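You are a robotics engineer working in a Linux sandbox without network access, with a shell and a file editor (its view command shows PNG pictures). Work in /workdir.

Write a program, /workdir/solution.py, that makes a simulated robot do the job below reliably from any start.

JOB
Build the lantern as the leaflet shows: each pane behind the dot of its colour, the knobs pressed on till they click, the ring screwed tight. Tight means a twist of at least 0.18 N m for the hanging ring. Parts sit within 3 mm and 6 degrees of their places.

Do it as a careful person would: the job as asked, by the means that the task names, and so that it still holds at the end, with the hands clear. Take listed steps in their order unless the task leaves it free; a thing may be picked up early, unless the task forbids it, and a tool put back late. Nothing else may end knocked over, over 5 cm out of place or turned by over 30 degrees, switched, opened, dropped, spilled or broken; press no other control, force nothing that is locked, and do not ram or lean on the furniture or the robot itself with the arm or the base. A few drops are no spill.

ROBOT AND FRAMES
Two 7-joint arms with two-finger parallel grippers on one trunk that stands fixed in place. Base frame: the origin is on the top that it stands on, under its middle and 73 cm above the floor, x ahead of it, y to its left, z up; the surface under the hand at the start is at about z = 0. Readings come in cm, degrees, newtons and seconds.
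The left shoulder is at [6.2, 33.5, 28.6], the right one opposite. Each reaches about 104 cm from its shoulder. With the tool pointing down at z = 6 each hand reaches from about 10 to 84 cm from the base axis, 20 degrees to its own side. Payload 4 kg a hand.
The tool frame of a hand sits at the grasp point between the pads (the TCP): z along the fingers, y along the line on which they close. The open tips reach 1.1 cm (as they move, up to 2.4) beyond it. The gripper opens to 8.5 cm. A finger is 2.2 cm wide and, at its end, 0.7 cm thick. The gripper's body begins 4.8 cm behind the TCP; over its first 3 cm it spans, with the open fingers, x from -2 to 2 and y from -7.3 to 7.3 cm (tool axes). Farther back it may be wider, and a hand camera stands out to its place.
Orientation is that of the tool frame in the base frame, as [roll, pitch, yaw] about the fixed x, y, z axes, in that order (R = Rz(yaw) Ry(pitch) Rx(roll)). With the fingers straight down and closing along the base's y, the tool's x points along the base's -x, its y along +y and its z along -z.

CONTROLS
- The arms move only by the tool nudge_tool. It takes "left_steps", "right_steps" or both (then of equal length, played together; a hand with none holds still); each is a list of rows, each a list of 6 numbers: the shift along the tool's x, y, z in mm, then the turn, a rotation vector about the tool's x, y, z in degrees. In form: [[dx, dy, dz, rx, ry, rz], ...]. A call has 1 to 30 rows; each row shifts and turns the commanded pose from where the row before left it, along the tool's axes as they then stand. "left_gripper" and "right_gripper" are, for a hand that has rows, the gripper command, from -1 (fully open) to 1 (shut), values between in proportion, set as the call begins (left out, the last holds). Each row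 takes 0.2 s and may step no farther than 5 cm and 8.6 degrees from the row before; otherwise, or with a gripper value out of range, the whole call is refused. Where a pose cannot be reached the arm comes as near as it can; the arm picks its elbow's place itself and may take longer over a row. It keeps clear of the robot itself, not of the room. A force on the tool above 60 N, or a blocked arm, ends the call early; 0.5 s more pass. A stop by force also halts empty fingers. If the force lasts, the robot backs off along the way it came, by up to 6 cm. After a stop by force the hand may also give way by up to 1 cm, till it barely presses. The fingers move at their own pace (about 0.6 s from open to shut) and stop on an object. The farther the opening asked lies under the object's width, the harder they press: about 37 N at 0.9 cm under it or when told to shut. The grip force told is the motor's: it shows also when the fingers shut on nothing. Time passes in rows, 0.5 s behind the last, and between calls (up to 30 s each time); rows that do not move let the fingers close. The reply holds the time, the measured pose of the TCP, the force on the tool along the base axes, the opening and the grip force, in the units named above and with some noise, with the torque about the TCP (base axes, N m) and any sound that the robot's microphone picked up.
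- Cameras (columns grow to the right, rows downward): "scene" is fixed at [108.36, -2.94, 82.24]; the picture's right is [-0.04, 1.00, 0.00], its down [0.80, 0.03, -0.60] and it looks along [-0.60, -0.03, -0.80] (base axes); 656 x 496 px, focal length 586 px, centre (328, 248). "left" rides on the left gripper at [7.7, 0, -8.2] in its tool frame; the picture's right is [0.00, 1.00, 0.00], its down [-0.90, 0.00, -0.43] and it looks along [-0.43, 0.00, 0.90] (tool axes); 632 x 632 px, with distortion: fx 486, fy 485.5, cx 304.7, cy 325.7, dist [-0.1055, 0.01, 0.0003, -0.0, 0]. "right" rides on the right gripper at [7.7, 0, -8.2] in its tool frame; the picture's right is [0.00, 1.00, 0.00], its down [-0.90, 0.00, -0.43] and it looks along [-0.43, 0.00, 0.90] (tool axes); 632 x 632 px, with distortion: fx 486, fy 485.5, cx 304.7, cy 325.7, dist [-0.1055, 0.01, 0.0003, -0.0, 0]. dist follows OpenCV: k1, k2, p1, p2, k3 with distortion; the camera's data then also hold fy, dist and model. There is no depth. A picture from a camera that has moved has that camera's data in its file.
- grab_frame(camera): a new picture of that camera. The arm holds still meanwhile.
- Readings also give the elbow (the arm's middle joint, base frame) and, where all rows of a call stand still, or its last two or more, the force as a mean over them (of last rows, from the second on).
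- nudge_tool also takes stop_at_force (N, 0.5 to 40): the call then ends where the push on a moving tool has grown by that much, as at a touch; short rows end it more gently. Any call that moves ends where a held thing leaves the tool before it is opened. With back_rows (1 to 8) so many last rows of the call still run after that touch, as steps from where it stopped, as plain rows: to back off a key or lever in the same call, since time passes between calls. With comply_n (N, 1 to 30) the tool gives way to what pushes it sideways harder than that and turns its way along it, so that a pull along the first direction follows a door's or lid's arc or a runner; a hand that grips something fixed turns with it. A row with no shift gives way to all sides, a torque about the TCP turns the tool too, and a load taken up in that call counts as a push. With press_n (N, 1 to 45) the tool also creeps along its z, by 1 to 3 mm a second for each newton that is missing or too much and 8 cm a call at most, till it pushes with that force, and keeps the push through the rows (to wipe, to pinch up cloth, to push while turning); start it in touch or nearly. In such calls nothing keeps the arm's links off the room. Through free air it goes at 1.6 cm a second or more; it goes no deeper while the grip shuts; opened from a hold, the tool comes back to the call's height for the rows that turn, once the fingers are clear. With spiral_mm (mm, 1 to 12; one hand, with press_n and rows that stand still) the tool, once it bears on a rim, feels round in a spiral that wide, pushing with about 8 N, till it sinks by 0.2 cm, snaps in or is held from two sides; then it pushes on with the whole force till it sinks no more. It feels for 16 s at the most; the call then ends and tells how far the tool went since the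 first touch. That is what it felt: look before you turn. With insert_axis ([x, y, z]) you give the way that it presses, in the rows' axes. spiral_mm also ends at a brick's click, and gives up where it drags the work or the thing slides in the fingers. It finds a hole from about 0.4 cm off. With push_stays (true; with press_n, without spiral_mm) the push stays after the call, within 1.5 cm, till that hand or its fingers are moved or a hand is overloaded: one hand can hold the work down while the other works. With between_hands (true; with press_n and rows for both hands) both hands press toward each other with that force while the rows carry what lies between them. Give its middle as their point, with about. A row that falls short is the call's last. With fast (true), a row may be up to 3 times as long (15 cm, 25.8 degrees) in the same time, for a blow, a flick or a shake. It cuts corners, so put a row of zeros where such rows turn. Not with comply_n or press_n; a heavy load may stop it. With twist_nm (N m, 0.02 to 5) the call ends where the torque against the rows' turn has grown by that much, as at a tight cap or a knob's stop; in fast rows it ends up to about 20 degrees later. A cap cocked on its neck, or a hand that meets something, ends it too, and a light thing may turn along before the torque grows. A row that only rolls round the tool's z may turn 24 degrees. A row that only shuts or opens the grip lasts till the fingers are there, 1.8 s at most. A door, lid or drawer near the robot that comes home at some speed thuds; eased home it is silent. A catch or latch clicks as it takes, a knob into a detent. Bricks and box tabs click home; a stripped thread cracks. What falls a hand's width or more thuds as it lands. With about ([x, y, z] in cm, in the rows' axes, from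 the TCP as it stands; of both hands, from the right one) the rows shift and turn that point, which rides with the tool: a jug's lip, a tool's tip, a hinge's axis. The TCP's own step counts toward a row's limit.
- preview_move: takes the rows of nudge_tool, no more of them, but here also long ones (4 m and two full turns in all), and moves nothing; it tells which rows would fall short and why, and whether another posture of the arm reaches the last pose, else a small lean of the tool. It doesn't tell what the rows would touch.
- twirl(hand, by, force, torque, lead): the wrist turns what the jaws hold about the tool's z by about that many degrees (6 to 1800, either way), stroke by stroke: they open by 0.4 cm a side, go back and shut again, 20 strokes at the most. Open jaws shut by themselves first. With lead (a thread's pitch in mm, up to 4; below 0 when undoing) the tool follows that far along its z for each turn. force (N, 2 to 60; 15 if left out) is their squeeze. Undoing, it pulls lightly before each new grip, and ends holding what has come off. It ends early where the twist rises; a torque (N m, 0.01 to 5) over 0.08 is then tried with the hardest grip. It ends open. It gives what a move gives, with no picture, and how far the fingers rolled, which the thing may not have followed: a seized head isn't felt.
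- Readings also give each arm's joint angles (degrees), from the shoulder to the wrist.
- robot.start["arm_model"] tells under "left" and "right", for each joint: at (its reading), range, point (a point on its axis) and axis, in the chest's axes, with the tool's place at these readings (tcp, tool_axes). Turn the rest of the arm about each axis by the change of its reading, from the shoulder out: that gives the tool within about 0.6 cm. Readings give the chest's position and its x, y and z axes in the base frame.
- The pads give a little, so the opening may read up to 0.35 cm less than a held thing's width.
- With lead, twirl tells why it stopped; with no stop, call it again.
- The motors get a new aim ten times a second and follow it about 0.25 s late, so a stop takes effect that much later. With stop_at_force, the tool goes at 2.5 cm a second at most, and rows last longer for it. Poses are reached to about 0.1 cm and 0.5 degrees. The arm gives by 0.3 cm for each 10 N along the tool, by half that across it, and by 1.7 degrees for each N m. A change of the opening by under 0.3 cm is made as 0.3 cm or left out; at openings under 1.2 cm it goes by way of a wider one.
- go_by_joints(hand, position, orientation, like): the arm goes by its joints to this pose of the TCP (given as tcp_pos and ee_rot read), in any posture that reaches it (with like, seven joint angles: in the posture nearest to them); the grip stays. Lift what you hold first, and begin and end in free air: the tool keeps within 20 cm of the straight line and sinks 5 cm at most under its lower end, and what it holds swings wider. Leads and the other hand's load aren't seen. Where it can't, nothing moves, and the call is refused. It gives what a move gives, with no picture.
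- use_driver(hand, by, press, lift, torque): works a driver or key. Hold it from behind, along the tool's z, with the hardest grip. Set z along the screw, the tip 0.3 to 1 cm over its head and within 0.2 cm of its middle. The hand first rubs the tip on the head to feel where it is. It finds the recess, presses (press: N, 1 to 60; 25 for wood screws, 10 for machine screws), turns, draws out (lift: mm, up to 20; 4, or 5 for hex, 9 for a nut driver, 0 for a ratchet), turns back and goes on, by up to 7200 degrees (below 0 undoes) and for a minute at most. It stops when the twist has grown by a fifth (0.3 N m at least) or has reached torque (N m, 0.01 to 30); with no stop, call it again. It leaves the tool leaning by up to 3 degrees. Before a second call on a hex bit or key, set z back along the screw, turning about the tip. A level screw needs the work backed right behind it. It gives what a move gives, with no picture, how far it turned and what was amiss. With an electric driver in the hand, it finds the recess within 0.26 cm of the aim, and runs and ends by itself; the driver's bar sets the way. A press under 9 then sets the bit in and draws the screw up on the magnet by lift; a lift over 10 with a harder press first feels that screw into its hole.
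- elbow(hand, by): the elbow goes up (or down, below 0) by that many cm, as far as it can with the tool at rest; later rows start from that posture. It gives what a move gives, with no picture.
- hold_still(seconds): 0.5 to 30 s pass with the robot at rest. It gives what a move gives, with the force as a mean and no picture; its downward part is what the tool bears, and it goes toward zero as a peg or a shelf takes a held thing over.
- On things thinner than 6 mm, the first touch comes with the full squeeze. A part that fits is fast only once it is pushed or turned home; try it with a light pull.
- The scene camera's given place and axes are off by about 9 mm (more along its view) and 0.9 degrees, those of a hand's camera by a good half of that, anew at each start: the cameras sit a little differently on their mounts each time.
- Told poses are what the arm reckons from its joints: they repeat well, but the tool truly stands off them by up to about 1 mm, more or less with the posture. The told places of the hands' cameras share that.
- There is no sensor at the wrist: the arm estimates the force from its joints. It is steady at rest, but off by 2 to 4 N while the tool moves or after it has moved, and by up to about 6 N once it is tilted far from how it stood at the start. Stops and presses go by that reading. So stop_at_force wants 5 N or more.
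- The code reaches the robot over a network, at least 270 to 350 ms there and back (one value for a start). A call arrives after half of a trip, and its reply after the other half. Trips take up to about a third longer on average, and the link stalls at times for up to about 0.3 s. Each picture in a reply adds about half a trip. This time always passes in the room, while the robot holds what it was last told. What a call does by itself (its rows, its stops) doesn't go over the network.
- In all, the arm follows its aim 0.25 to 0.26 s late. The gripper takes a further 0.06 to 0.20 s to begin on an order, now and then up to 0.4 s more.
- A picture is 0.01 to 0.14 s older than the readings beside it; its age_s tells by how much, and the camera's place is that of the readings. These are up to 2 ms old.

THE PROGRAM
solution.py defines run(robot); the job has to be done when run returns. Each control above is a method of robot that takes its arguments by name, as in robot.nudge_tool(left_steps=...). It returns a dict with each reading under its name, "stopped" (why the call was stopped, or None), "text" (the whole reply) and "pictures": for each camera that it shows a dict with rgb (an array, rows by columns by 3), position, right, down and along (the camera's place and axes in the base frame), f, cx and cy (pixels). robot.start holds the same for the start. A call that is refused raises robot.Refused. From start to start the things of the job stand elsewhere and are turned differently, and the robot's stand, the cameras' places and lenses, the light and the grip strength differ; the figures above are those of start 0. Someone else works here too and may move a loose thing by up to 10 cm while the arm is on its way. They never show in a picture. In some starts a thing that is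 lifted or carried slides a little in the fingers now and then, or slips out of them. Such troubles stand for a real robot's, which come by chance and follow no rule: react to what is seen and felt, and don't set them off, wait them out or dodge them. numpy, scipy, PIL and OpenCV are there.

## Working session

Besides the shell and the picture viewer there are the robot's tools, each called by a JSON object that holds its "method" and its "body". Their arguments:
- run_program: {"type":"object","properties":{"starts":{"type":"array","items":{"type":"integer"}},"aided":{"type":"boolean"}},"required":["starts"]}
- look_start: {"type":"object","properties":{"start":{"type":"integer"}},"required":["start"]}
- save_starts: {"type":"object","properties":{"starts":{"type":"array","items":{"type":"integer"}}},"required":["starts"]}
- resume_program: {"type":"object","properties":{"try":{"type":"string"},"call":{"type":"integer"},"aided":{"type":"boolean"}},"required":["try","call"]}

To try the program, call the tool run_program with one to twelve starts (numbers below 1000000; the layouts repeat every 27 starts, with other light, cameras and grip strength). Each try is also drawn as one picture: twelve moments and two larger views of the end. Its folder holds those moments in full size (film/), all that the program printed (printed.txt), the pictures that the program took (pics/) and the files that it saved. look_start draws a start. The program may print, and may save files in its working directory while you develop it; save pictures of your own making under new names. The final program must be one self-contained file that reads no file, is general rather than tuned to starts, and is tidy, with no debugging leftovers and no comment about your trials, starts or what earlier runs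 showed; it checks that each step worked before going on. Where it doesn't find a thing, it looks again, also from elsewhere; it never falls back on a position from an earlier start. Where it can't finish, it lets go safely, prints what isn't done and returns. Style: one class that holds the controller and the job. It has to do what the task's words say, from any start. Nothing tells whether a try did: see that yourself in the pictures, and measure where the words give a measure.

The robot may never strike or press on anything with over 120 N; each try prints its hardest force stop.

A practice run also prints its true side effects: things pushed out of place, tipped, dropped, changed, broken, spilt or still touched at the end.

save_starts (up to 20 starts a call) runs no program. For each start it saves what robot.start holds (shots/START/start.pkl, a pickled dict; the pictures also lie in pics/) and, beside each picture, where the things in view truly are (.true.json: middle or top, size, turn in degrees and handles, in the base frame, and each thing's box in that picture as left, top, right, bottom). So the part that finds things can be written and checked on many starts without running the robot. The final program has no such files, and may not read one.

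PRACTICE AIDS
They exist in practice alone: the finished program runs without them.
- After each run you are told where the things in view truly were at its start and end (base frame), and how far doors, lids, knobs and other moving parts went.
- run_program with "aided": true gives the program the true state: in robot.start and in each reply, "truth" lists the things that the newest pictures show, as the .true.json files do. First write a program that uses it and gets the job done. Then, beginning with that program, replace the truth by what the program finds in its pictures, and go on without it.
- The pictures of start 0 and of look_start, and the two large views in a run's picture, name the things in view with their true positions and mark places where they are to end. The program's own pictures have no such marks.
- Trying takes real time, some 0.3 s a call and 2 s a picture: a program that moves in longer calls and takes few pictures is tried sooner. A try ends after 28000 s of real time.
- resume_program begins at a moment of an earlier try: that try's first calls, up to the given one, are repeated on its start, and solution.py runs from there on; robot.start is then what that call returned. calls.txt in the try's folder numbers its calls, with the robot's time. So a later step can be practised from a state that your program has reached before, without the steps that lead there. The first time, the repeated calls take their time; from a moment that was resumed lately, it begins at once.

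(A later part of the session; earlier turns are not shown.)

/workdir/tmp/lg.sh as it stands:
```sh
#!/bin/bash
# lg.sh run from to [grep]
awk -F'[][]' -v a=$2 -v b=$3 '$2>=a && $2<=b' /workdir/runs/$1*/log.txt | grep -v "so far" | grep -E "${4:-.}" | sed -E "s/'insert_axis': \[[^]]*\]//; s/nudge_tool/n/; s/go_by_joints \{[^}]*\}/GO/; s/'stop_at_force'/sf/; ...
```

```bash
cd /workdir; for r in 54 58 62; do echo == $r; W=150 tmp/lg.sh 019_start$r 66 1300 'PRINT|= spot|= take|= shove|= plan.*cost|= set_down' | grep -E "pane" | grep -vE "h 11.0 hold \[ ?-?0\. |take .* pane width 0\.[23]. hold \[ ?-?0\.[0-9]* " | head -50; done
```

```text
== 54
[283] PRINT yellow pane: TEST DROP from (66.57 -28.75 9.72 tilt 0.8 yaw 134.9 ax 34)
[293] = spot yellow pane False (66.57 -28.75 9.72 tilt 0.8 yaw 134.9 ax 34) q 0.39 
[326] = spot yellow pane True (65.85 -28.87 1.02 tilt 27.8 yaw 133.9 ax 53) q 0.58 
[326] PRINT yellow pane: it cannot be grasped
[333] = spot yellow pane False (65.85 -28.87 1.02 tilt 27.8 yaw 133.9 ax 53) q 0.30 
[366] = spot yellow pane True (65.77 -28.98 0.30 tilt 26.0 yaw 135.6 ax 53) q 0.76 
[366] = plan yellow pane cost 3.16 right h 11.0 hold [-2.45 0. 12.24] axis [ 0.26 -0. -0.97] 
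[374] PRINT yellow pane: it is not where it was seen before
[412] PRINT green pane: TEST DROP from (68.39 -11.97 10.53 tilt 1.5 yaw 134.8 ax -113)
[423] = spot green pane True (76.92 -2.58 0.89 tilt 90.0 yaw -38.8 ax -129) q 0.97 
[423] = plan green pane cost 1.90 right h 10.8 hold [11.35 -0. 2.07] axis [-1. 0. 0.] 
[435] = take green pane width 4.41 hold [11.16 0. 2.04] 
[443] = plan green pane cost 2.98 left h 10.8 hold [10.8 -0. 2.07] axis [-1. 0. 0.] 
[460] = take green pane width 4.41 hold [10.78 -0.02 2.14] 
[478] PRINT green pane: the lantern does not stay put
[510] = plan yellow pane cost 1.25 right h 11.0 hold [-2.85 0. 12.24] axis [ 0.26 0. -0.97] 
[522] = take yellow pane width 0.27 hold [-2.84 -0.02 12.22] 
[525] PRINT yellow pane: TEST DROP from (75.55 -20.17 8.93 tilt 0.0 yaw 134.7 ax -79)
[533] = spot yellow pane True (75.04 -19.65 3.03 tilt 89.7 yaw -44.7 ax -135) q 0.76 
[533] = plan yellow pane cost 1.91 right h 10.8 hold [11.35 0. 2.04] axis [-1. -0. -0.] 
[541] PRINT yellow pane: a move was cut short: stopped in row 2 (right hand): the force on the tool changed by as much as was asked; the commanded pos
[541] PRINT yellow pane: it can neither be grasped nor pushed
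[548] = spot yellow pane True (65.34 -29.50 2.73 tilt 88.1 yaw 135.6 ax 46) q 0.59 
[548] = plan yellow pane cost 1.29 right h 10.8 hold [-10.79 0.01 2.02] axis [ 1. -0. -0.03] 
[560] = take yellow pane width 4.41 hold [-10.82 -0.03 1.46] 
[560] PRINT yellow pane: there is no room to put it down
[569] = plan yellow pane cost 2.03 right h 10.8 hold [-10.8 0. 2. ] axis [ 1. -0. 0.] 
[582] = take yellow pane width 4.41 hold [-10.82 -0.04 1.35] 
[582] PRINT yellow pane: there is no room to put it down
[590] = plan yellow pane cost 2.77 right h 10.8 hold [-10.8 -0.01 1.9 ] axis [ 1. 0. -0.01] 
[605] PRINT yellow pane: the fingers missed it
[605] = plan green pane cost 3.65 left h 10.8 hold [10.8 0. 2.07] axis [-1. -0. 0.] 
[619] = take green pane width 4.41 hold [10.56 -0.03 2.12] 
[637] PRINT green pane: the lantern does not stay put
[644] = plan green pane cost 4.37 left h 10.8 hold [10.8 -0. 2.07] axis [-1. 0. 0.] 
[657] = take green pane width 4.41 hold [10.64 -0.01 2.1 ] 
[675] PRINT green pane: the lantern does not stay put
[677] PRINT green pane: a move was cut short: stopped in row 9 (left hand): the held thing left the tool; the commanded pose is now the measured one
[685] = spot green pane True (65.76 -4.07 0.08 tilt 90.0 yaw -132.7 ax 137) q 0.98 
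[685] = plan green pane cost 5.07 left h 10.8 hold [10.8 -0. 2.07] axis [-1. 0. 0.] 
[685] = plan green pane cost 5.35 left h 10.8 hold [-10.8 0. 2.07] axis [ 1. -0. -0.] 
[700] = take green pane width 4.41 hold [-10.99 0.02 2.04] 
[703] PRINT green pane: a swing was cut short: stopped (left hand): the held thing left the tool; the commanded pose is now the measured one
[712] = spot yellow pane False (66.14 -28.76 0.30 tilt 26.0 yaw 139.0 ax 57) q 0.23 
[745] = spot yellow pane False (66.14 -28.76 0.30 tilt 26.0 yaw 139.0 ax 57) q 0.25 
[745] PRINT yellow pane: it is nowhere to be seen
[752] = spot yellow pane False (66.14 -28.76 0.30 tilt 26.0 yaw 139.0 ax 57) q 0.26 
[785] = spot yellow pane False (66.14 -28.76 0.30 tilt 26.0 yaw 139.0 ax 57) q 0.25 
[785] PRINT yellow pane: it is nowhere to be seen
[792] = spot yellow pane False (66.14 -28.76 0.30 tilt 26.0 yaw 139.0 ax 57) q 0.24 
== 58
[205] PRINT red pane: TEST DROP from (36.83 -35.14 11.63 tilt 0.1 yaw 90.0 ax 0)
[217] = spot red pane True (35.10 -34.80 3.16 tilt 104.3 yaw -92.2 ax 178) q 0.92 
[217] = plan red pane cost 2.26 right h 10.8 hold [ 9.41 0. -3.22] axis [-0.87 -0. 0.49] 
[230] = take red pane width 4.4 hold [ 9.44 0. -3.1 ] 
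[238] = plan red pane cost 0.95 right h 10.8 hold [10.47 0. -0.88] axis [-0.97 -0. 0.25] 
[242] PRINT red pane: it is not where it was seen before
[374] PRINT green pane: TEST DROP from (54.82 -32.70 9.54 tilt 0.0 yaw 90.1 ax 140)
[386] = spot green pane True (54.07 -32.19 1.87 tilt 0.5 yaw 90.4 ax 29) q 0.82 
[386] = plan green pane cost 1.25 right h 11.0 hold [-2.85 0. 12.24] axis [ 0.26 -0. -0.97] 
[396] = take green pane width 0.28 hold [-2.84 -0.02 12.28] 
[419] PRINT yellow pane: a move was cut short: stopped in row 3 (right hand): the held thing left the tool; the commanded pose is now the measured one
[426] = spot yellow pane True (53.43 -41.49 0.80 tilt 0.0 yaw 90.7 ax -62) q 0.86 
[426] = plan yellow pane cost 1.32 right h 11.0 hold [-2.85 0. 12.24] axis [ 0.26 -0. -0.97] 
[437] = take yellow pane width 0.28 hold [-2.87 -0.02 12.22] 
[456] = spot red pane True (28.98 20.35 0.09 tilt 90.0 yaw -152.9 ax 117) q 0.96 
[456] = plan red pane cost 1.89 right h 10.8 hold [-10.8 0. 2.07] axis [ 1. -0. 0.] 
[469] = take red pane width 4.4 hold [-10.96 0.01 2.01] 
[477] = plan red pane cost 4.29 left h 10.8 hold [-10.8 0. 2.07] axis [ 1. -0. 0.] 
[492] = take red pane width 4.4 hold [-10.78 0.03 2.11] 
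[510] PRINT red pane: the lantern does not stay put
[517] = plan red pane cost 4.27 left h 10.8 hold [-10.8 0. 2.07] axis [ 1. -0. -0.] 
[532] = take red pane width 4.4 hold [-10.75 -0.02 2.05] 
[550] PRINT red pane: the lantern does not stay put
[557] = plan red pane cost 4.97 left h 10.8 hold [-10.8 -0. 2.07] axis [ 1. 0. -0.] 
[570] = take red pane width 4.4 hold [-10.77 0.01 2.09] 
[588] PRINT red pane: the lantern does not stay put
[595] = plan red pane cost 5.67 left h 10.8 hold [-10.8 -0. 2.07] axis [ 1. 0. -0.] 
[595] = plan red pane cost 2.51 left h 10.8 hold [-10.8 -0. 2.07] axis [ 1. 0. -0.] 
[608] = take red pane width 4.4 hold [-10.74 -0.03 2.09] 
[616] PRINT FAILED red pane
[1100] PRINT Not fitted: red pane.
== 62
[210] PRINT red pane: TEST DROP from (34.89 -34.96 8.88 tilt 0.0 yaw 89.3 ax -175)
[220] = spot red pane True (22.42 -34.66 0.95 tilt 90.0 yaw 90.1 ax 0) q 0.95 
[227] = shove red pane 
[235] = spot red pane True (22.39 -34.58 0.10 tilt 86.8 yaw 89.5 ax -0) q 0.92 
[243] = shove red pane 
[412] = spot red pane True (34.01 -35.10 0.14 tilt 90.0 yaw -90.8 ax 179) q 0.97 
[419] = shove red pane 
[427] = spot red pane True (20.31 -36.70 0.10 tilt 90.0 yaw 89.3 ax -1) q 0.71 
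[433] = shove red pane 
[440] = spot red pane True (19.52 -35.21 0.12 tilt 90.0 yaw 96.9 ax 7) q 0.98 
[447] = shove red pane 
[455] = spot red pane True (18.84 -33.15 0.13 tilt 90.0 yaw 101.5 ax 12) q 0.97 
[455] = plan red pane cost 0.50 left h 10.8 hold [10.8 0. 2.07] axis [-1. -0. 0.] 
[468] = take red pane width 4.41 hold [10.81 0.04 2.08] 
[476] = plan red pane cost 4.36 right h 10.8 hold [-10.8 -0. 2.07] axis [1. 0. 0.] 
[490] = take red pane width 4.41 hold [-10.82 -0.03 2.09] 
[510] PRINT red pane: the lantern does not stay put
[517] PRINT FAILED red pane
[1072] PRINT Not fitted: red pane.
```

```bash
cd /workdir; for r in 64 60 68 65; do echo == $r; W=150 tmp/lg.sh 019_start$r 0 3000 'PRINT|= spot|= take|= shove|= plan.*cost|= set_down|twist_b' | grep -E "ring|twist" | head -40; done
```

```text
== 64
[63] = spot ring True (25.42 5.91 0.81 tilt 0.0 yaw 136.8 ax 44) q 0.55 
[1624] = plan ring cost 0.91 left h 3.1 hold [-0. -0. 4.52] axis [-0. 0. -1.] 
[1638] = take ring width 0.57 hold [-0.02 -0. 4.53] 
[1641] PRINT ring: TEST DROP from (25.82 6.20 12.14 tilt 0.2 yaw 136.2 ax 163)
[1653] = spot ring True (26.02 6.67 1.52 tilt 88.2 yaw 156.5 ax 68) q 0.91 
[1661] = shove ring 
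[1674] = spot ring True (30.88 2.76 1.03 tilt 101.0 yaw 159.1 ax 69) q 0.89 
[1674] = plan ring cost 4.60 left h 2.7 hold [-2.74 0. 2.32] axis [ 1. -0. -0.07] 
[1688] PRINT ring: the fingers met something
[1688] = plan ring cost 5.93 left h 2.7 hold [-2.24 -0.01 1.98] axis [ 1. 0. -0.01] 
[1702] PRINT ring: the fingers met something
[1702] = plan ring cost 6.05 left h 2.7 hold [-2.09 0. 3.01] axis [ 0.95 -0. -0.33] 
[1716] PRINT ring: the fingers met something
[1725] = shove ring 
[1737] = spot ring True (28.88 -0.54 1.03 tilt 101.0 yaw 158.6 ax 69) q 0.95 
[1737] = plan ring cost 4.17 left h 2.7 hold [-2.74 0. 2.32] axis [ 1. -0. -0.07] 
[1752] PRINT ring: the fingers met something
[1760] = shove ring 
[1760] PRINT FAILED ring
[1762] PRINT Not fitted: yellow pane blue pane knob ring.
== 60
[61] = spot ring True (23.30 4.55 1.86 tilt 101.0 yaw 93.0 ax 3) q 0.76 
[1219] = plan ring cost 3.11 left h 2.7 hold [-2.74 0. 2.32] axis [ 1. -0. -0.07] 
[1235] = take ring width 3.04 hold [-2.72 0.01 2.25] 
[1238] PRINT ring: TEST DROP from (23.72 4.12 11.02 tilt 104.6 yaw 89.2 ax 2)
[1250] = spot ring True (25.39 5.09 1.95 tilt 115.8 yaw 68.1 ax -18) q 0.96 
[1250] = plan ring cost 1.49 left h 2.7 hold [-2.98 0.15 0.38] axis [ 0.9 -0.06 0.44] 
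[1264] PRINT ring: the fingers met something
[1264] = plan ring cost 2.20 left h 2.7 hold [-2.96 0.12 0.34] axis [ 0.89 -0.04 0.45] 
[1278] PRINT ring: the fingers met something
[1278] = plan ring cost 2.89 left h 2.7 hold [-2.96 0.13 0.34] axis [ 0.89 -0.05 0.45] 
[1278] = plan ring cost 2.53 right h 2.7 hold [ 2.96 -0.13 0.34] axis [-0.89 0.05 0.45] 
[1293] PRINT ring: the fingers met something
[1293] = plan ring cost 3.12 left h 2.7 hold [-2.76 0.16 1.31] axis [ 0.98 -0.06 0.2 ] 
[1293] = plan ring cost 2.50 right h 2.7 hold [ 2.76 -0.16 1.31] axis [-0.98 0.06 0.2 ] 
[1310] PRINT ring: the fingers missed it
[1310] = plan ring cost 3.72 left h 2.7 hold [-3.12 0.17 0.38] axis [ 0.9 -0.06 0.44] 
[1310] = plan ring cost 2.53 right h 2.7 hold [-2.58 0.17 -0.08] axis [ 0.75 -0.06 0.65] 
[1325] = take ring width 2.96 hold [-2.48 0.17 -0.03] 
[1333] = plan ring cost 3.06 left h 2.7 hold [-2.74 0. 2.32] axis [ 1. 0. -0.07] 
[1351] PRINT ring: the fingers missed it
[1351] = plan ring cost 3.76 left h 2.7 hold [-2.74 0. 2.32] axis [ 1. -0. -0.07] 
[1368] PRINT ring: the fingers missed it
[1368] PRINT FAILED ring
[1370] PRINT Not fitted: red pane green pane ring.
== 68
[64] = spot ring True (21.92 4.79 1.64 tilt 94.5 yaw 80.8 ax -8) q 0.85 
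[1371] = plan ring cost 3.89 left h 2.7 hold [-2.22 0.08 2.34] axis [ 0.98 -0.03 -0.18] 
[1385] PRINT ring: the fingers met something
[1385] = plan ring cost 4.20 left h 2.7 hold [-2.74 0.07 2.26] axis [ 1. -0.02 -0.05] 
[1402] PRINT ring: the fingers missed it
[1402] = plan ring cost 4.90 left h 2.7 hold [-2.75 0.07 2.18] axis [ 1. -0.03 -0.03] 
[1407] PRINT ring: it is not where it was seen before
[1419] = spot ring True (20.46 4.43 1.85 tilt 101.0 yaw 95.1 ax 5) q 0.94 
[1419] = plan ring cost 5.38 left h 2.7 hold [-2.74 0. 2.32] axis [ 1. -0. -0.07] 
[1419] = plan ring cost 1.26 left h 2.7 hold [-2.65 0. 1.32] axis [ 0.98 -0. 0.19] 
[1435] = take ring width 3.04 hold [-2.66 -0. 1.3 ] 
[1438] PRINT ring: TEST DROP from (21.10 4.54 14.32 tilt 101.0 yaw 94.6 ax 5)
[1450] = spot ring True (23.16 4.05 1.84 tilt 101.0 yaw 112.7 ax 23) q 0.94 
[1450] = plan ring cost 4.74 left h 2.7 hold [-2.74 -0. 2.32] axis [ 1. 0. -0.07] 
[1450] = plan ring cost 5.30 right h 2.7 hold [-2.09 -0. 3.01] axis [ 0.95 0. -0.33] 
[1468] PRINT ring: the fingers missed it
[1468] = plan ring cost 4.73 left h 2.7 hold [-2.74 -0. 2.32] axis [ 1. 0. -0.07] 
[1468] = plan ring cost 6.00 right h 2.7 hold [-2.09 -0. 3.01] axis [ 0.95 0. -0.33] 
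[1483] PRINT ring: a move was cut short: stopped in row 1 (right hand): the held thing left the tool; the commanded pose is now the measured one
[1496] = spot ring True (21.30 6.09 1.59 tilt 89.1 yaw 77.9 ax -12) q 0.92 
[1496] = plan ring cost 3.47 left h 2.7 hold [-2.7 0.02 1.54] axis [ 1. -0.01 -0.02] 
[1496] = plan ring cost 2.01 left h 2.7 hold [-2.7 0.02 1.54] axis [ 1. -0.01 -0.02] 
[1496] = plan ring cost 1.27 right h 2.7 hold [-2.7 0.02 1.54] axis [ 1. -0.01 -0.02] 
[1514] PRINT ring: the fingers missed it
[1521] = shove ring 
[1521] PRINT FAILED ring
[1523] PRINT Not fitted: yellow pane knob knob knob ring.
== 65
[63] = spot ring True (26.92 6.28 1.85 tilt 101.0 yaw -115.6 ax 154) q 0.85 
[1426] = plan ring cost 5.48 right h 2.7 hold [-2.09 0. 3.01] axis [ 0.95 -0. -0.33] 
[1443] = take ring width 3.04 hold [-2.12 -0.01 3.01] 
[1447] PRINT ring: a move was cut short: stopped in row 5 (right hand): the held thing left the tool; the commanded pose is now the measured one
[1460] = spot ring False (51.23 14.39 18.31 tilt 0.2 yaw 90.4 ax 126) q 0.05 
[1496] = spot ring False (51.23 14.39 18.31 tilt 0.2 yaw 90.4 ax 126) q 0.23 
[1496] PRINT ring: it is nowhere to be seen
[1508] = spot ring False (51.23 14.39 18.31 tilt 0.2 yaw 90.4 ax 126) q 0.04 
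[1544] = spot ring False (51.23 14.39 18.31 tilt 0.2 yaw 90.4 ax 126) q 0.24 
[1544] PRINT ring: it is nowhere to be seen
[1556] = spot ring False (51.23 14.39 18.31 tilt 0.2 yaw 90.4 ax 126) q 0.09 
[1592] = spot ring False (51.23 14.39 18.31 tilt 0.2 yaw 90.4 ax 126) q 0.21 
[1592] PRINT ring: it is nowhere to be seen
[1604] = spot ring False (51.23 14.39 18.31 tilt 0.2 yaw 90.4 ax 126) q 0.04 
[1640] = spot ring False (51.23 14.39 18.31 tilt 0.2 yaw 90.4 ax 126) q 0.22 
[1640] PRINT ring: it is nowhere to be seen
[1652] = spot ring False (51.23 14.39 18.31 tilt 0.2 yaw 90.4 ax 126) q 0.05 
[1688] = spot ring False (51.23 14.39 18.31 tilt 0.2 yaw 90.4 ax 126) q 0.21 
[1688] PRINT ring: it is nowhere to be seen
[1700] = spot ring False (51.23 14.39 18.31 tilt 0.2 yaw 90.4 ax 126) q 0.06 
[1736] = spot ring False (51.23 14.39 18.31 tilt 0.2 yaw 90.4 ax 126) q 0.22 
[1736] PRINT ring: it is nowhere to be seen
[1748] = spot ring False (51.23 14.39 18.31 tilt 0.2 yaw 90.4 ax 126) q 0.08 
[1784] = spot ring False (51.23 14.39 18.31 tilt 0.2 yaw 90.4 ax 126) q 0.24 
[1784] PRINT ring: it is nowhere to be seen
[1784] PRINT FAILED ring
[1785] PRINT Not fitted: yellow pane yellow pane green pane knob ring.
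```

```bash
cd /workdir; cat dev/mk.py; python dev/mk.py -v && timeout 500 python tmp/mock.py 015_start43 2>&1 | tail -5
```

```text
"""mk.py [final] [-v] [-s statefile] [-e experiment.py]"""
import sys,glob,base64
a=sys.argv[1:]
src=''.join(open(f).read() for f in sorted(glob.glob('/workdir/src/*.py')))
if 'final' not in a:
    src+=open('/workdir/dev/debug.py').read()
    src+=f"VERBOSE = {'-v' in a}\n"
    st=base64.b64encode(open(a[a.index('-s')+1],'rb').read()).decode() if '-s' in a else ''
    src+=f"STATE = {st!r}\n"
    if '-e' in a: src+=open(a[a.index('-e')+1]).read()
compile(src,'solution.py','exec')
open('/workdir/solution.py','w').write(src)
knob True 457 1000
crown True 478 1048
smoke hood True 498 1092
ring True 578 1318
All parts are fitted.
```

{"method": "run_program", "body": {"starts": [13,15,17,19,20,21,22,23,25,8]}}

```text
start 13: the program ran to its end; ended at 1903 s after 732 calls; force stops 0; side effects: none; picture: runs/020_start13/film.png
truly, at the start (base frame, cm): lantern frame middle [45.5, -2.4, 7.6], turned 168.0 degrees; lantern candlestick middle [30.1, 17.5, 4.6], turned 21.0 degrees; drip pan middle [39.6, 20.9, 1.4], turned 135.0 degrees; lantern candle middle [29.6, 10.0, 3.3], turned 135.0 degrees; red lantern pane middle [65.2, -19.0, 6.8], turned 135.0 degrees; yellow lantern pane middle [66.0, -28.0, 6.8], turned 135.0 degrees; green lantern pane middle [67.2, -12.7, 6.8], turned 135.0 degrees; blue lantern pane middle [72.3, -26.0, 6.8], turned 135.0 degrees; red lantern pane middle [57.0, -27.2, 6.8], turned 135.0 degrees; yellow lantern pane middle [74.2, -19.8, 6.8], turned 135.0 degrees; green lantern pane middle [59.0, -20.9, 6.8], turned 135.0 degrees; blue lantern pane middle [64.1, -34.2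, 6.8], turned 135.0 degrees; lantern roof middle [11.7, 16.8, 5.0], turned -136.0 degrees; lantern crown middle [26.7, 24.4, 1.7], turned 28.0 degrees; smoke hood middle [21.4, 29.1, 1.4], turned -150.0 degrees; acorn knob middle [69.6, -6.7, 1.9], turned 135.0 degrees
truly, at the end (base frame, cm): lantern frame middle [45.6, -2.5, 7.6], turned 168.0 degrees; red lantern pane middle [51.6, -1.4, 7.8], turned 100.0 degrees; yellow lantern pane middle [49.0, 2.6, 7.8], turned -35.0 degrees; green lantern pane middle [46.7, -8.5, 7.8], turned -170.0 degrees; blue lantern pane middle [50.7, -5.9, 7.8], turned -124.0 degrees; lantern roof middle [45.6, -2.5, 18.1], turned -13.0 degrees; lantern crown middle [45.6, -2.5, 18.8], turned 91.0 degrees; smoke hood middle [45.5, -2.5, 20.8], turned -35.0 degrees; acorn knob middle [38.8, -6.9, 15.3], turned 173.0 degrees; acorn knob middle [41.2, 4.3, 15.3], turned -171.0 degrees; acorn knob middle [52.4, 1.9, 15.3], turned -147.0 degrees; acorn knob middle [50.0, -9.3, 15.3], turned -52.0 degrees; hanging ring middle [45.6, -2.5, 23.6], turned -105.0 degrees
[730] All parts are fitted.

start 15: the program ran to its end; ended at 2038 s after 777 calls; force stops 0; side effects: none; picture: runs/020_start15/film.png
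truly, at the start (base frame, cm): lantern frame middle [46.9, -11.4, 7.6], turned -79.0 degrees; lantern candlestick middle [49.5, 11.2, 4.6], turned 90.0 degrees; drip pan middle [57.8, 11.8, 1.4], turned 90.0 degrees; lantern candle middle [43.0, 11.2, 3.3], turned 90.0 degrees; red lantern pane middle [48.0, -34.4, 6.8], turned 92.0 degrees; yellow lantern pane middle [42.4, -41.6, 6.8], turned 92.0 degrees; green lantern pane middle [53.7, -31.3, 6.8], turned 92.0 degrees; blue lantern pane middle [48.3, -44.4, 6.8], turned 92.0 degrees; red lantern pane middle [36.4, -34.8, 6.8], turned 92.0 degrees; yellow lantern pane middle [54.0, -41.3, 6.8], turned 92.0 degrees; green lantern pane middle [42.1, -31.6, 6.8], turned 92.0 degrees; blue lantern pane middle [36.7, -44.8, 6.8], turned 92.0 degrees; lantern roof middle [43.7, 26.1, 5.0], turned -85.0 degrees; lantern crown middle [57.8, 20.5, 1.7], turned 90.0 degrees; smoke hood middle [58.0, 33.6, 1.4], turned -79.0 degrees; acorn knob middle [59.6, -28.6, 1.9], turned 92.0 degrees
truly, at the end (base frame, cm): lantern frame middle [46.9, -11.4, 7.6], turned -80.0 degrees; red lantern pane middle [50.2, -16.7, 7.8], turned -148.0 degrees; green lantern pane middle [41.7, -14.7, 7.8], turned -58.0 degrees; yellow lantern pane middle [52.9, -12.7, 7.8], turned 77.0 degrees; green lantern pane middle [52.1, -8.1, 7.8], turned 122.0 degrees; blue lantern pane middle [45.6, -17.5, 7.8], turned -13.0 degrees; lantern roof middle [46.9, -11.4, 18.1], turned 99.0 degrees; lantern crown middle [46.9, -11.5, 18.8], turned 133.0 degrees; smoke hood middle [46.9, -11.5, 20.8], turned -95.0 degrees; acorn knob middle [42.3, -18.1, 15.3], turned 107.0 degrees; acorn knob middle [51.6, -4.8, 15.3], turned 167.0 degrees;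 acorn knob middle [40.3, -6.8, 15.3], turned 93.0 degrees; acorn knob middle [53.5, -16.1, 15.3], turned -52.0 degrees; hanging ring middle [46.9, -11.4, 23.6], turned -115.0 degrees; orange t-shirt middle [17.4, -55.8, 3.7], its own corners (two of the hem, then the upper outer ends) [[24.1, -55.6, 0.8], [18.5, -56.0, 0.8], [14.1, -46.3, 0.7], [22.8, -63.5, 0.7]], the middle of its top edge [7.0, -54.7, 0.8], 21% lying open; small wash basket middle [17.0, -54.8, 3.3], turned 90.0 degrees
[171] red pane: it does not sit right
[621] smoke hood: a move was cut short: stopped in row 6 (left hand): the held thing l
[777] All parts are fitted.

start 17: the program ran to its end; ended at 1890 s after 704 calls; force stops 0; side effects: none; picture: runs/020_start17/film.png
truly, at the start (base frame, cm): lantern frame middle [45.9, -5.5, 7.6], turned -146.0 degrees; lantern candlestick middle [36.5, 13.3, 4.6], turned 96.0 degrees; drip pan middle [39.6, 20.9, 1.4], turned 135.0 degrees; lantern candle middle [30.3, 6.4, 3.3], turned -72.0 degrees; red lantern pane middle [65.2, -19.0, 6.8], turned 135.0 degrees; yellow lantern pane middle [66.0, -28.0, 6.8], turned 135.0 degrees; green lantern pane middle [67.2, -12.7, 6.8], turned 135.0 degrees; blue lantern pane middle [72.3, -26.0, 6.8], turned 135.0 degrees; red lantern pane middle [57.0, -27.2, 6.8], turned 135.0 degrees; yellow lantern pane middle [74.2, -19.8, 6.8], turned 135.0 degrees; green lantern pane middle [59.0, -20.9, 6.8], turned 135.0 degrees; blue lantern pane middle [64.1, -34.2, 6.8], turned 135.0 degrees; lantern roof middle [17.2, 21.3, 5.0], turned 137.0 degrees; lantern crown middle [31.3, 26.0, 1.7], turned -168.0 degrees; smoke hood middle [20.2, 40.2, 0.6], turned 66.0 degrees; acorn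 knob middle [69.6, -6.7, 1.9], turned 135.0 degrees
truly, at the end (base frame, cm): lantern frame middle [46.0, -5.6, 7.6], turned -146.0 degrees; green lantern pane middle [51.0, -9.0, 7.8], turned -124.0 degrees; blue lantern pane middle [52.0, -4.3, 7.8], turned -79.0 degrees; red lantern pane middle [42.5, -10.7, 7.8], turned -34.0 degrees; yellow lantern pane middle [47.2, -11.6, 7.8], turned -169.0 degrees; lantern roof middle [46.0, -5.6, 18.1], turned 33.0 degrees; lantern crown middle [46.0, -5.6, 18.8], turned -74.0 degrees; smoke hood middle [46.0, -5.6, 20.8], turned 139.0 degrees; acorn knob middle [53.9, -7.2, 15.3], turned -153.0 degrees; acorn knob middle [44.4, -13.5, 15.3], turned -53.0 degrees; acorn knob middle [47.6, 2.4, 15.3], turned 24.0 degrees; acorn knob middle [38.0, -3.9, 15.3], turned -61.0 degrees; hanging ring middle [46.0, -5.6, 23.6], turned -102.0 degrees; lantern leaflet middle [26.2, -24.7, 13.3], turned 129.0 degrees
[702] All parts are fitted.

start 19: the program ran to its end; ended at 2410 s after 903 calls; force stops 0; side effects: none; picture: runs/020_start19/film.png
truly, at the start (base frame, cm): lantern frame middle [42.8, -8.8, 7.6], turned -74.0 degrees; lantern candlestick middle [49.5, 11.2, 4.6], turned 90.0 degrees; drip pan middle [58.8, 10.0, 1.4], turned 140.0 degrees; lantern candle middle [39.5, 15.3, 3.3], turned 62.0 degrees; red lantern pane middle [48.5, -33.9, 6.8], turned 87.0 degrees; yellow lantern pane middle [42.4, -40.6, 6.8], turned 87.0 degrees; green lantern pane middle [54.5, -31.2, 6.8], turned 87.0 degrees; blue lantern pane middle [48.0, -43.9, 6.8], turned 87.0 degrees; red lantern pane middle [36.9, -33.4, 6.8], turned 87.0 degrees; yellow lantern pane middle [54.0, -41.2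, 6.8], turned 87.0 degrees; green lantern pane middle [42.9, -30.7, 6.8], turned 87.0 degrees; blue lantern pane middle [36.4, -43.3, 6.8], turned 87.0 degrees; lantern roof middle [44.3, 28.5, 5.0], turned 142.0 degrees; lantern crown middle [60.1, 22.5, 1.7], turned -44.0 degrees; smoke hood middle [60.8, 39.4, 0.6], turned -19.0 degrees; acorn knob middle [60.6, -29.1, 1.9], turned 87.0 degrees
truly, at the end (base frame, cm): lantern frame middle [42.8, -8.8, 7.6], turned -74.0 degrees; yellow lantern pane middle [49.0, -9.4, 7.8], turned -96.0 degrees; green lantern pane middle [47.6, -4.9, 7.8], turned 129.0 degrees; blue lantern pane middle [43.6, -2.7, 7.8], turned -7.0 degrees; red lantern pane middle [46.7, -13.6, 7.8], turned 39.0 degrees; green lantern pane middle [38.1, -12.7, 7.8], turned -51.0 degrees; blue lantern pane middle [42.2, -15.0, 7.8], turned 174.0 degrees; lantern roof middle [42.8, -8.8, 18.1], turned 15.0 degrees; lantern crown middle [42.9, -8.9, 18.8], turned -58.0 degrees; smoke hood middle [42.9, -8.8, 20.8], turned 27.0 degrees; acorn knob middle [35.7, -4.9, 15.3], turned -11.0 degrees; acorn knob middle [38.9, -15.9, 15.3], turned 96.0 degrees; acorn knob middle [49.9, -12.7, 15.3], turned -55.0 degrees; acorn knob middle [46.7, -1.7, 15.3], turned -83.0 degrees; hanging ring middle [42.8, -8.8, 23.6], turned 147.0 degrees; orange t-shirt middle [17.4, -55.8, 3.7], its own corners (two of the hem, then the upper outer ends) [[24.1, -55.6, 0.8], [18.5, -56.0, 0.8], [14.1, -46.3, 0.7], [22.9, -63.5, 0.7]], the middle of its top edge [7.1, -54.7, 0.8], 21% lying open
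[550] ring: the fingers missed it
[565] ring: the fingers met something
[622] ring: it is not where it was seen before
[675] ring: the fingers missed it
[691] ring: a move was cut short: stopped in row 1 (right hand): the held thing left t
[720] ring: the fingers missed it
[739] ring: the fingers missed it
[757] ring: the fingers missed it
[901] All parts are fitted.

start 20: the program ran to its end; ended at 1684 s after 653 calls; force stops 0; side effects: none; picture: runs/020_start20/film.png
truly, at the start (base frame, cm): lantern frame middle [46.4, 1.6, 7.6], turned -139.0 degrees; lantern candlestick middle [34.2, 14.6, 4.6], turned 135.0 degrees; drip pan middle [38.2, 22.1, 1.4], turned -40.0 degrees; lantern candle middle [29.6, 10.0, 3.3], turned 135.0 degrees; red lantern pane middle [65.1, -18.8, 6.8], turned 133.0 degrees; yellow lantern pane middle [65.7, -27.9, 6.8], turned 133.0 degrees; green lantern pane middle [67.2, -12.6, 6.8], turned 133.0 degrees; blue lantern pane middle [71.9, -26.0, 6.8], turned 133.0 degrees; red lantern pane middle [56.6, -26.8, 6.8], turned 133.0 degrees; yellow lantern pane middle [74.1, -19.9, 6.8], turned 133.0 degrees; green lantern pane middle [58.8, -20.6, 6.8], turned 133.0 degrees; blue lantern pane middle [63.5, -34.0, 6.8], turned 133.0 degrees; lantern roof middle [20.2, 17.5, 5.0], turned 122.0 degrees; lantern crown middle [32.4, 30.0, 1.7], turned -59.0 degrees; smoke hood middle [24.3, 38.6, 1.2], turned -139.0 degrees; acorn knob middle [69.8, -6.7, 1.9], turned 133.0 degrees
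truly, at the end (base frame, cm): lantern frame middle [46.5, 1.6, 7.6], turned -138.0 degrees; red lantern pane middle [49.1, 7.2, 7.8], turned -26.0 degrees; green lantern pane middle [52.1, -1.1, 7.8], turned -116.0 degrees; blue lantern pane middle [52.3, 3.6, 7.8], turned 109.0 degrees; yellow lantern pane middle [48.5, -4.2, 7.8], turned -161.0 degrees; lantern roof middle [46.5, 1.6, 18.1], turned 41.0 degrees; lantern crown middle [46.4, 1.6, 18.8], turned 26.0 degrees; smoke hood middle [46.5, 1.7, 20.8], turned 87.0 degrees; acorn knob middle [46.9, 9.7, 15.3], turned 104.0 degrees; acorn knob middle [46.0, -6.5, 15.3], turned -99.0 degrees; acorn knob middle [54.5, 1.1, 15.3], turned -155.0 degrees; acorn knob middle [38.4, 2.1, 15.3], turned -179.0 degrees; hanging ring middle [46.5, 1.6, 23.6], turned -90.0 degrees; lantern leaflet middle [26.7, -24.3, 13.3], turned 138.0 degrees
[653] All parts are fitted.

start 21: the program ran to its end; ended at 1580 s after 515 calls; force stops 0; side effects: none; picture: runs/020_start21/film.png
truly, at the start (base frame, cm): lantern frame middle [43.8, -3.2, 7.6], turned -54.0 degrees; lantern candlestick middle [34.5, 14.1, 4.6], turned -104.0 degrees; drip pan middle [41.6, 18.9, 1.4], turned 120.0 degrees; lantern candle middle [27.3, 9.0, 3.3], turned -157.0 degrees; red lantern pane middle [65.3, -17.6, 6.8], turned 138.0 degrees; yellow lantern pane middle [66.5, -26.6, 6.8], turned 138.0 degrees; green lantern pane middle [66.9, -11.3, 6.8], turned 138.0 degrees; blue lantern pane middle [72.7, -24.4, 6.8], turned 138.0 degrees; red lantern pane middle [57.4, -26.2, 6.8], turned 138.0 degrees; yellow lantern pane middle [74.3, -18.1, 6.8], turned 138.0 degrees; green lantern pane middle [59.1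, -19.9, 6.8], turned 138.0 degrees; blue lantern pane middle [64.9, -32.9, 6.8], turned 138.0 degrees; lantern roof middle [18.4, 20.7, 5.0], turned 88.0 degrees; lantern crown middle [35.4, 25.1, 1.7], turned 130.0 degrees; smoke hood middle [26.4, 36.1, 1.2], turned -35.0 degrees; acorn knob middle [69.1, -5.2, 1.9], turned 138.0 degrees
truly, at the end (base frame, cm): lantern frame middle [43.8, -3.3, 7.6], turned -54.0 degrees; lantern candlestick middle [43.8, -3.2, 5.6], turned 22.0 degrees; drip pan middle [43.8, -3.1, 7.7], turned -152.0 degrees; lantern candle middle [43.8, -3.2, 10.3], turned 97.0 degrees; red lantern pane middle [38.6, 0.0, 7.8], turned 58.0 degrees; yellow lantern pane middle [49.8, -1.8, 7.8], turned 103.0 degrees; green lantern pane middle [47.0, 2.1, 7.8], turned -31.0 degrees; blue lantern pane middle [45.2, -9.3, 7.8], turned -167.0 degrees; red lantern pane middle [49.1, -6.5, 7.8], turned -122.0 degrees; yellow lantern pane middle [37.0, -11.7, 0.2], turned 31.0 degrees; green lantern pane middle [40.6, -8.6, 7.8], turned 149.0 degrees; blue lantern pane middle [42.4, 2.7, 7.8], turned -167.0 degrees; lantern roof middle [18.4, 20.7, 5.0], turned 88.0 degrees; lantern crown middle [35.4, 25.1, 1.7], turned 130.0 degrees; smoke hood middle [26.4, 36.1, 1.2], turned -35.0 degrees; acorn knob middle [69.1, -5.2, 1.9], turned 138.0 degrees
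[167] green pane: a move was cut short: stopped in row 4 (right hand): the held thing 
[356] yellow pane: it does not sit right
[410] yellow pane: it does not go onto its seat
[413] yellow pane: a move was cut short: stopped in row 6 (right hand): the force on t
[416] yellow pane: a move was cut short: stopped in row 6 (right hand): the force on t
[419] yellow pane: a move was cut short: stopped in row 6 (right hand): the force on t
[460] yellow pane: it can neither be grasped nor pushed
[466] yellow pane: it can neither be grasped nor pushed
[472] yellow pane: it can neither be grasped nor pushed
[478] yellow pane: it can neither be grasped nor pushed
[484] yellow pane: it can neither be grasped nor pushed
[490] yellow pane: it can neither be grasped nor pushed
[496] yellow pane: it can neither be grasped nor pushed
[502] yellow pane: it can neither be grasped nor pushed
[508] yellow pane: it can neither be grasped nor pushed
[514] yellow pane: it can neither be grasped nor pushed
[515] Not fitted: yellow pane, roof, knob, knob, knob, knob, crown, smoke hood, ring.

start 22: the program ran to its end; ended at 1646 s after 635 calls; force stops 0; side effects: none; picture: runs/020_start22/film.png
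truly, at the start (base frame, cm): lantern frame middle [48.1, -5.6, 7.6], turned 34.0 degrees; lantern candlestick middle [37.5, 13.9, 4.6], turned -92.0 degrees; drip pan middle [42.5, 21.3, 1.4], turned 129.0 degrees; lantern candle middle [31.1, 9.6, 3.3], turned 135.0 degrees; red lantern pane middle [65.2, -19.0, 6.8], turned 135.0 degrees; yellow lantern pane middle [66.0, -28.0, 6.8], turned 135.0 degrees; green lantern pane middle [67.2, -12.7, 6.8], turned 135.0 degrees; blue lantern pane middle [72.3, -26.0, 6.8], turned 135.0 degrees; red lantern pane middle [57.0, -27.2, 6.8], turned 135.0 degrees; yellow lantern pane middle [74.2, -19.8, 6.8], turned 135.0 degrees; green lantern pane middle [59.0, -20.9, 6.8], turned 135.0 degrees; blue lantern pane middle [64.1, -34.2, 6.8], turned 135.0 degrees; lantern roof middle [15.3, 18.0, 5.0], turned 8.0 degrees; lantern crown middle [23.0, 39.8, 0.9], turned -131.0 degrees; smoke hood middle [32.3, 22.6, 1.4], turned -42.0 degrees; acorn knob middle [69.7, -6.7, 1.9], turned 135.0 degrees
truly, at the end (base frame, cm): lantern frame middle [48.1, -5.6, 7.6], turned 34.0 degrees; red lantern pane middle [51.6, -0.4, 7.8], turned -34.0 degrees; green lantern pane middle [53.3, -8.9, 7.8], turned -124.0 degrees; blue lantern pane middle [54.2, -4.3, 7.8], turned -79.0 degrees; lantern roof middle [48.1, -5.6, 18.1], turned -57.0 degrees; lantern crown middle [48.2, -5.6, 18.8], turned 71.0 degrees; smoke hood middle [48.2, -5.6, 20.8], turned 96.0 degrees; acorn knob middle [56.1, -7.2, 15.3], turned 47.0 degrees; acorn knob middle [40.2, -4.0, 15.3], turned -170.0 degrees; acorn knob middle [46.6, -13.5, 15.3], turned 135.0 degrees; acorn knob middle [49.7, 2.4, 15.3], turned 75.0 degrees; hanging ring middle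 [48.1, -5.6, 23.6], turned -105.0 degrees
[633] All parts are fitted.

start 23: the program ran to its end; ended at 1637 s after 622 calls; force stops 0; side effects: none; picture: runs/020_start23/film.png
truly, at the start (base frame, cm): lantern frame middle [49.9, -11.4, 7.6], turned -67.0 degrees; lantern candlestick middle [49.5, 11.2, 4.6], turned 90.0 degrees; drip pan middle [57.5, 13.1, 1.4], turned -108.0 degrees; lantern candle middle [44.9, 14.4, 3.3], turned 38.0 degrees; red lantern pane middle [47.7, -34.5, 6.8], turned 90.0 degrees; yellow lantern pane middle [41.9, -41.5, 6.8], turned 90.0 degrees; green lantern pane middle [53.5, -31.5, 6.8], turned 90.0 degrees; blue lantern pane middle [47.7, -44.5, 6.8], turned 90.0 degrees; red lantern pane middle [36.1, -34.5, 6.8], turned 90.0 degrees; yellow lantern pane middle [53.5, -41.5, 6.8], turned 90.0 degrees; green lantern pane middle [41.9, -31.5, 6.8], turned 90.0 degrees; blue lantern pane middle [36.1, -44.5, 6.8], turned 90.0 degrees; lantern roof middle [43.6, 34.7, 5.0], turned 62.0 degrees; lantern crown middle [57.8, 20.5, 1.7], turned 90.0 degrees; smoke hood middle [62.5, 29.5, 1.3], turned 51.0 degrees; acorn knob middle [59.5, -29.0, 1.9], turned 90.0 degrees
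truly, at the end (base frame, cm): lantern frame middle [49.9, -11.5, 7.6], turned -66.0 degrees; green lantern pane middle [45.7, -15.9, 7.8], turned 136.0 degrees; blue lantern pane middle [50.1, -17.6, 7.8], turned -179.0 degrees; red lantern pane middle [54.4, -15.7, 7.8], turned -135.0 degrees; yellow lantern pane middle [56.1, -11.3, 7.8], turned 91.0 degrees; lantern roof middle [49.9, -11.5, 18.1], turned -67.0 degrees; lantern crown middle [49.9, -11.5, 18.8], turned 102.0 degrees; smoke hood middle [50.0, -11.5, 20.8], turned 89.0 degrees; acorn knob middle [47.0, -19.0, 15.3], turned 135.0 degrees; acorn knob middle [57.5, -14.4, 15.3], turned 173.0 degrees; acorn knob middle [52.9, -3.9, 15.3], turned -90.0 degrees; acorn knob middle [42.4, -8.5, 15.3], turned 40.0 degrees; hanging ring middle [49.9, -11.5, 23.6], turned -114.0 degrees; orange t-shirt middle [17.4, -55.8, 3.7], its own corners (two of the hem, then the upper outer ends) [[24.1, -55.6, 0.8], [18.5, -56.0, 0.8], [14.1, -46.3, 0.7], [22.9, -63.5, 0.7]], the middle of its top edge [7.1, -54.7, 0.8], 21% lying open; small wash basket middle [17.0, -54.8, 3.3], turned 90.0 degrees
[622] All parts are fitted.

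start 25: the program ran to its end; ended at 2209 s after 805 calls; force stops 1, the hardest at 60 N; side effects: none; picture: runs/020_start25/film.png
truly, at the start (base frame, cm): lantern frame middle [44.8, -8.4, 7.6], turned 85.0 degrees; lantern candlestick middle [44.6, 16.6, 4.6], turned -99.0 degrees; drip pan middle [57.8, 11.8, 1.4], turned 90.0 degrees; lantern candle middle [51.2, 13.4, 3.3], turned -177.0 degrees; red lantern pane middle [47.6, -34.5, 6.8], turned 91.0 degrees; yellow lantern pane middle [42.0, -41.6, 6.8], turned 91.0 degrees; green lantern pane middle [53.3, -31.4, 6.8], turned 91.0 degrees; blue lantern pane middle [47.8, -44.5, 6.8], turned 91.0 degrees; red lantern pane middle [36.0, -34.8, 6.8], turned 91.0 degrees; yellow lantern pane middle [53.6, -41.4, 6.8], turned 91.0 degrees; green lantern pane middle [41.7, -31.6, 6.8], turned 91.0 degrees; blue lantern pane middle [36.2, -44.8, 6.8], turned 91.0 degrees; lantern roof middle [40.3, 32.0, 5.0], turned -160.0 degrees; lantern crown middle [61.0, 22.6, 1.7], turned -57.0 degrees; smoke hood middle [56.7, 34.9, 1.2], turned 77.0 degrees; acorn knob middle [59.3, -28.7, 1.9], turned 91.0 degrees
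truly, at the end (base frame, cm): lantern frame middle [44.8, -8.4, 7.6], turned 85.0 degrees; red lantern pane middle [46.8, -14.3, 7.8], turned 18.0 degrees; yellow lantern pane middle [50.3, -11.2, 7.8], turned 62.0 degrees; green lantern pane middle [39.0, -10.3, 7.8], turned 108.0 degrees; blue lantern pane middle [47.7, -2.9, 7.8], turned 153.0 degrees; red lantern pane middle [42.9, -2.5, 7.8], turned 17.0 degrees; green lantern pane middle [50.7, -6.5, 7.8], turned 108.0 degrees; blue lantern pane middle [42.0, -13.9, 7.8], turned -27.0 degrees; lantern roof middle [44.9, -8.4, 18.1], turned 175.0 degrees; lantern crown middle [44.9, -8.3, 18.8], turned -177.0 degrees; smoke hood middle [44.9, -8.4, 20.8], turned 153.0 degrees; acorn knob middle [38.7, -13.6, 15.3], turned -110.0 degrees; acorn knob middle [50.1, -14.6, 15.3], turned -52.0 degrees; acorn knob middle [51.0, -3.2, 15.3], turned -161.0 degrees; acorn knob middle [39.6, -2.2, 15.3], turned 168.0 degrees; hanging ring middle [41.6, 4.1, 0.7], turned -2.0 degrees
[213] yellow pane: a move was cut short: stopped in row 3 (right hand): the held thing
[580] ring: the fingers met something
[594] ring: the fingers met something
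[608] ring: the fingers met something
[622] ring: the fingers met something
[636] ring: the fingers met something
[652] ring: the fingers missed it
[670] ring: the fingers missed it
[700] ring: it is not where it was seen before
[729] ring: the fingers missed it
[746] ring: the fingers missed it
[764] ring: the fingers missed it
[770] ring: it is not where it was seen before
[802] ring: a swing was cut short: stopped (right hand): the held thing left the tool;
[804] Not fitted: ring.

start 8: the program ran to its end; ended at 2168 s after 821 calls; force stops 0; side effects: none; picture: runs/020_start8/film.png
truly, at the start (base frame, cm): lantern frame middle [47.1, -8.1, 7.6], turned 101.0 degrees; lantern candlestick middle [49.2, 10.4, 4.6], turned 114.0 degrees; drip pan middle [58.3, 13.7, 1.4], turned 91.0 degrees; lantern candle middle [44.5, 16.4, 3.3], turned 171.0 degrees; red lantern pane middle [47.7, -34.5, 6.8], turned 90.0 degrees; yellow lantern pane middle [41.9, -41.5, 6.8], turned 90.0 degrees; green lantern pane middle [53.5, -31.5, 6.8], turned 90.0 degrees; blue lantern pane middle [47.7, -44.5, 6.8], turned 90.0 degrees; red lantern pane middle [36.1, -34.5, 6.8], turned 90.0 degrees; yellow lantern pane middle [53.5, -41.5, 6.8], turned 90.0 degrees; green lantern pane middle [41.9, -31.5, 6.8], turned 90.0 degrees; blue lantern pane middle [36.1, -44.5, 6.8], turned 90.0 degrees; lantern roof middle [41.2, 34.2, 5.0], turned -35.0 degrees; lantern crown middle [59.7, 29.3, 1.7], turned -75.0 degrees; smoke hood middle [56.6, 37.5, 1.1], turned 170.0 degrees; acorn knob middle [59.5, -29.0, 1.9], turned 90.0 degrees
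truly, at the end (base frame, cm): lantern frame middle [47.1, -8.1, 7.6], turned 101.0 degrees; yellow lantern pane middle [53.2, -9.2, 7.8], turned 79.0 degrees; blue lantern pane middle [45.9, -14.1, 7.8], turned 169.0 degrees; red lantern pane middle [50.6, -13.2, 7.8], turned 34.0 degrees; lantern roof middle [47.1, -8.1, 18.1], turned -79.0 degrees; lantern crown middle [47.2, -8.1, 18.8], turned -126.0 degrees; smoke hood middle [47.1, -8.1, 20.8], turned 172.0 degrees; acorn knob middle [40.4, -3.6, 15.3], turned 164.0 degrees; acorn knob middle [42.6, -14.9, 15.3], turned 94.0 degrees; acorn knob middle [53.9, -12.6, 15.3], turned 167.0 degrees; acorn knob middle [51.6, -1.4, 15.3], turned -83.0 degrees; hanging ring middle [47.1, -8.1, 23.6], turned -100.0 degrees; orange t-shirt middle [17.4, -55.8, 3.7], its own corners (two of the hem, then the upper outer ends) [[24.1, -55.6, 0.8], [18.5, -56.0, 0.8], [14.1, -46.3, 0.7], [22.9, -63.5, 0.7]], the middle of its top edge [7.1, -54.7, 0.8], 21% lying open; small wash basket middle [17.0, -54.8, 3.3], turned 90.0 degrees
[259] blue pane: a move was cut short: stopped in row 3 (right hand): the held thing l
[560] ring: a move was cut short: stopped in row 2 (left hand): the held thing left th
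[620] ring: it has slipped out of the fingers
[820] All parts are fitted.
```

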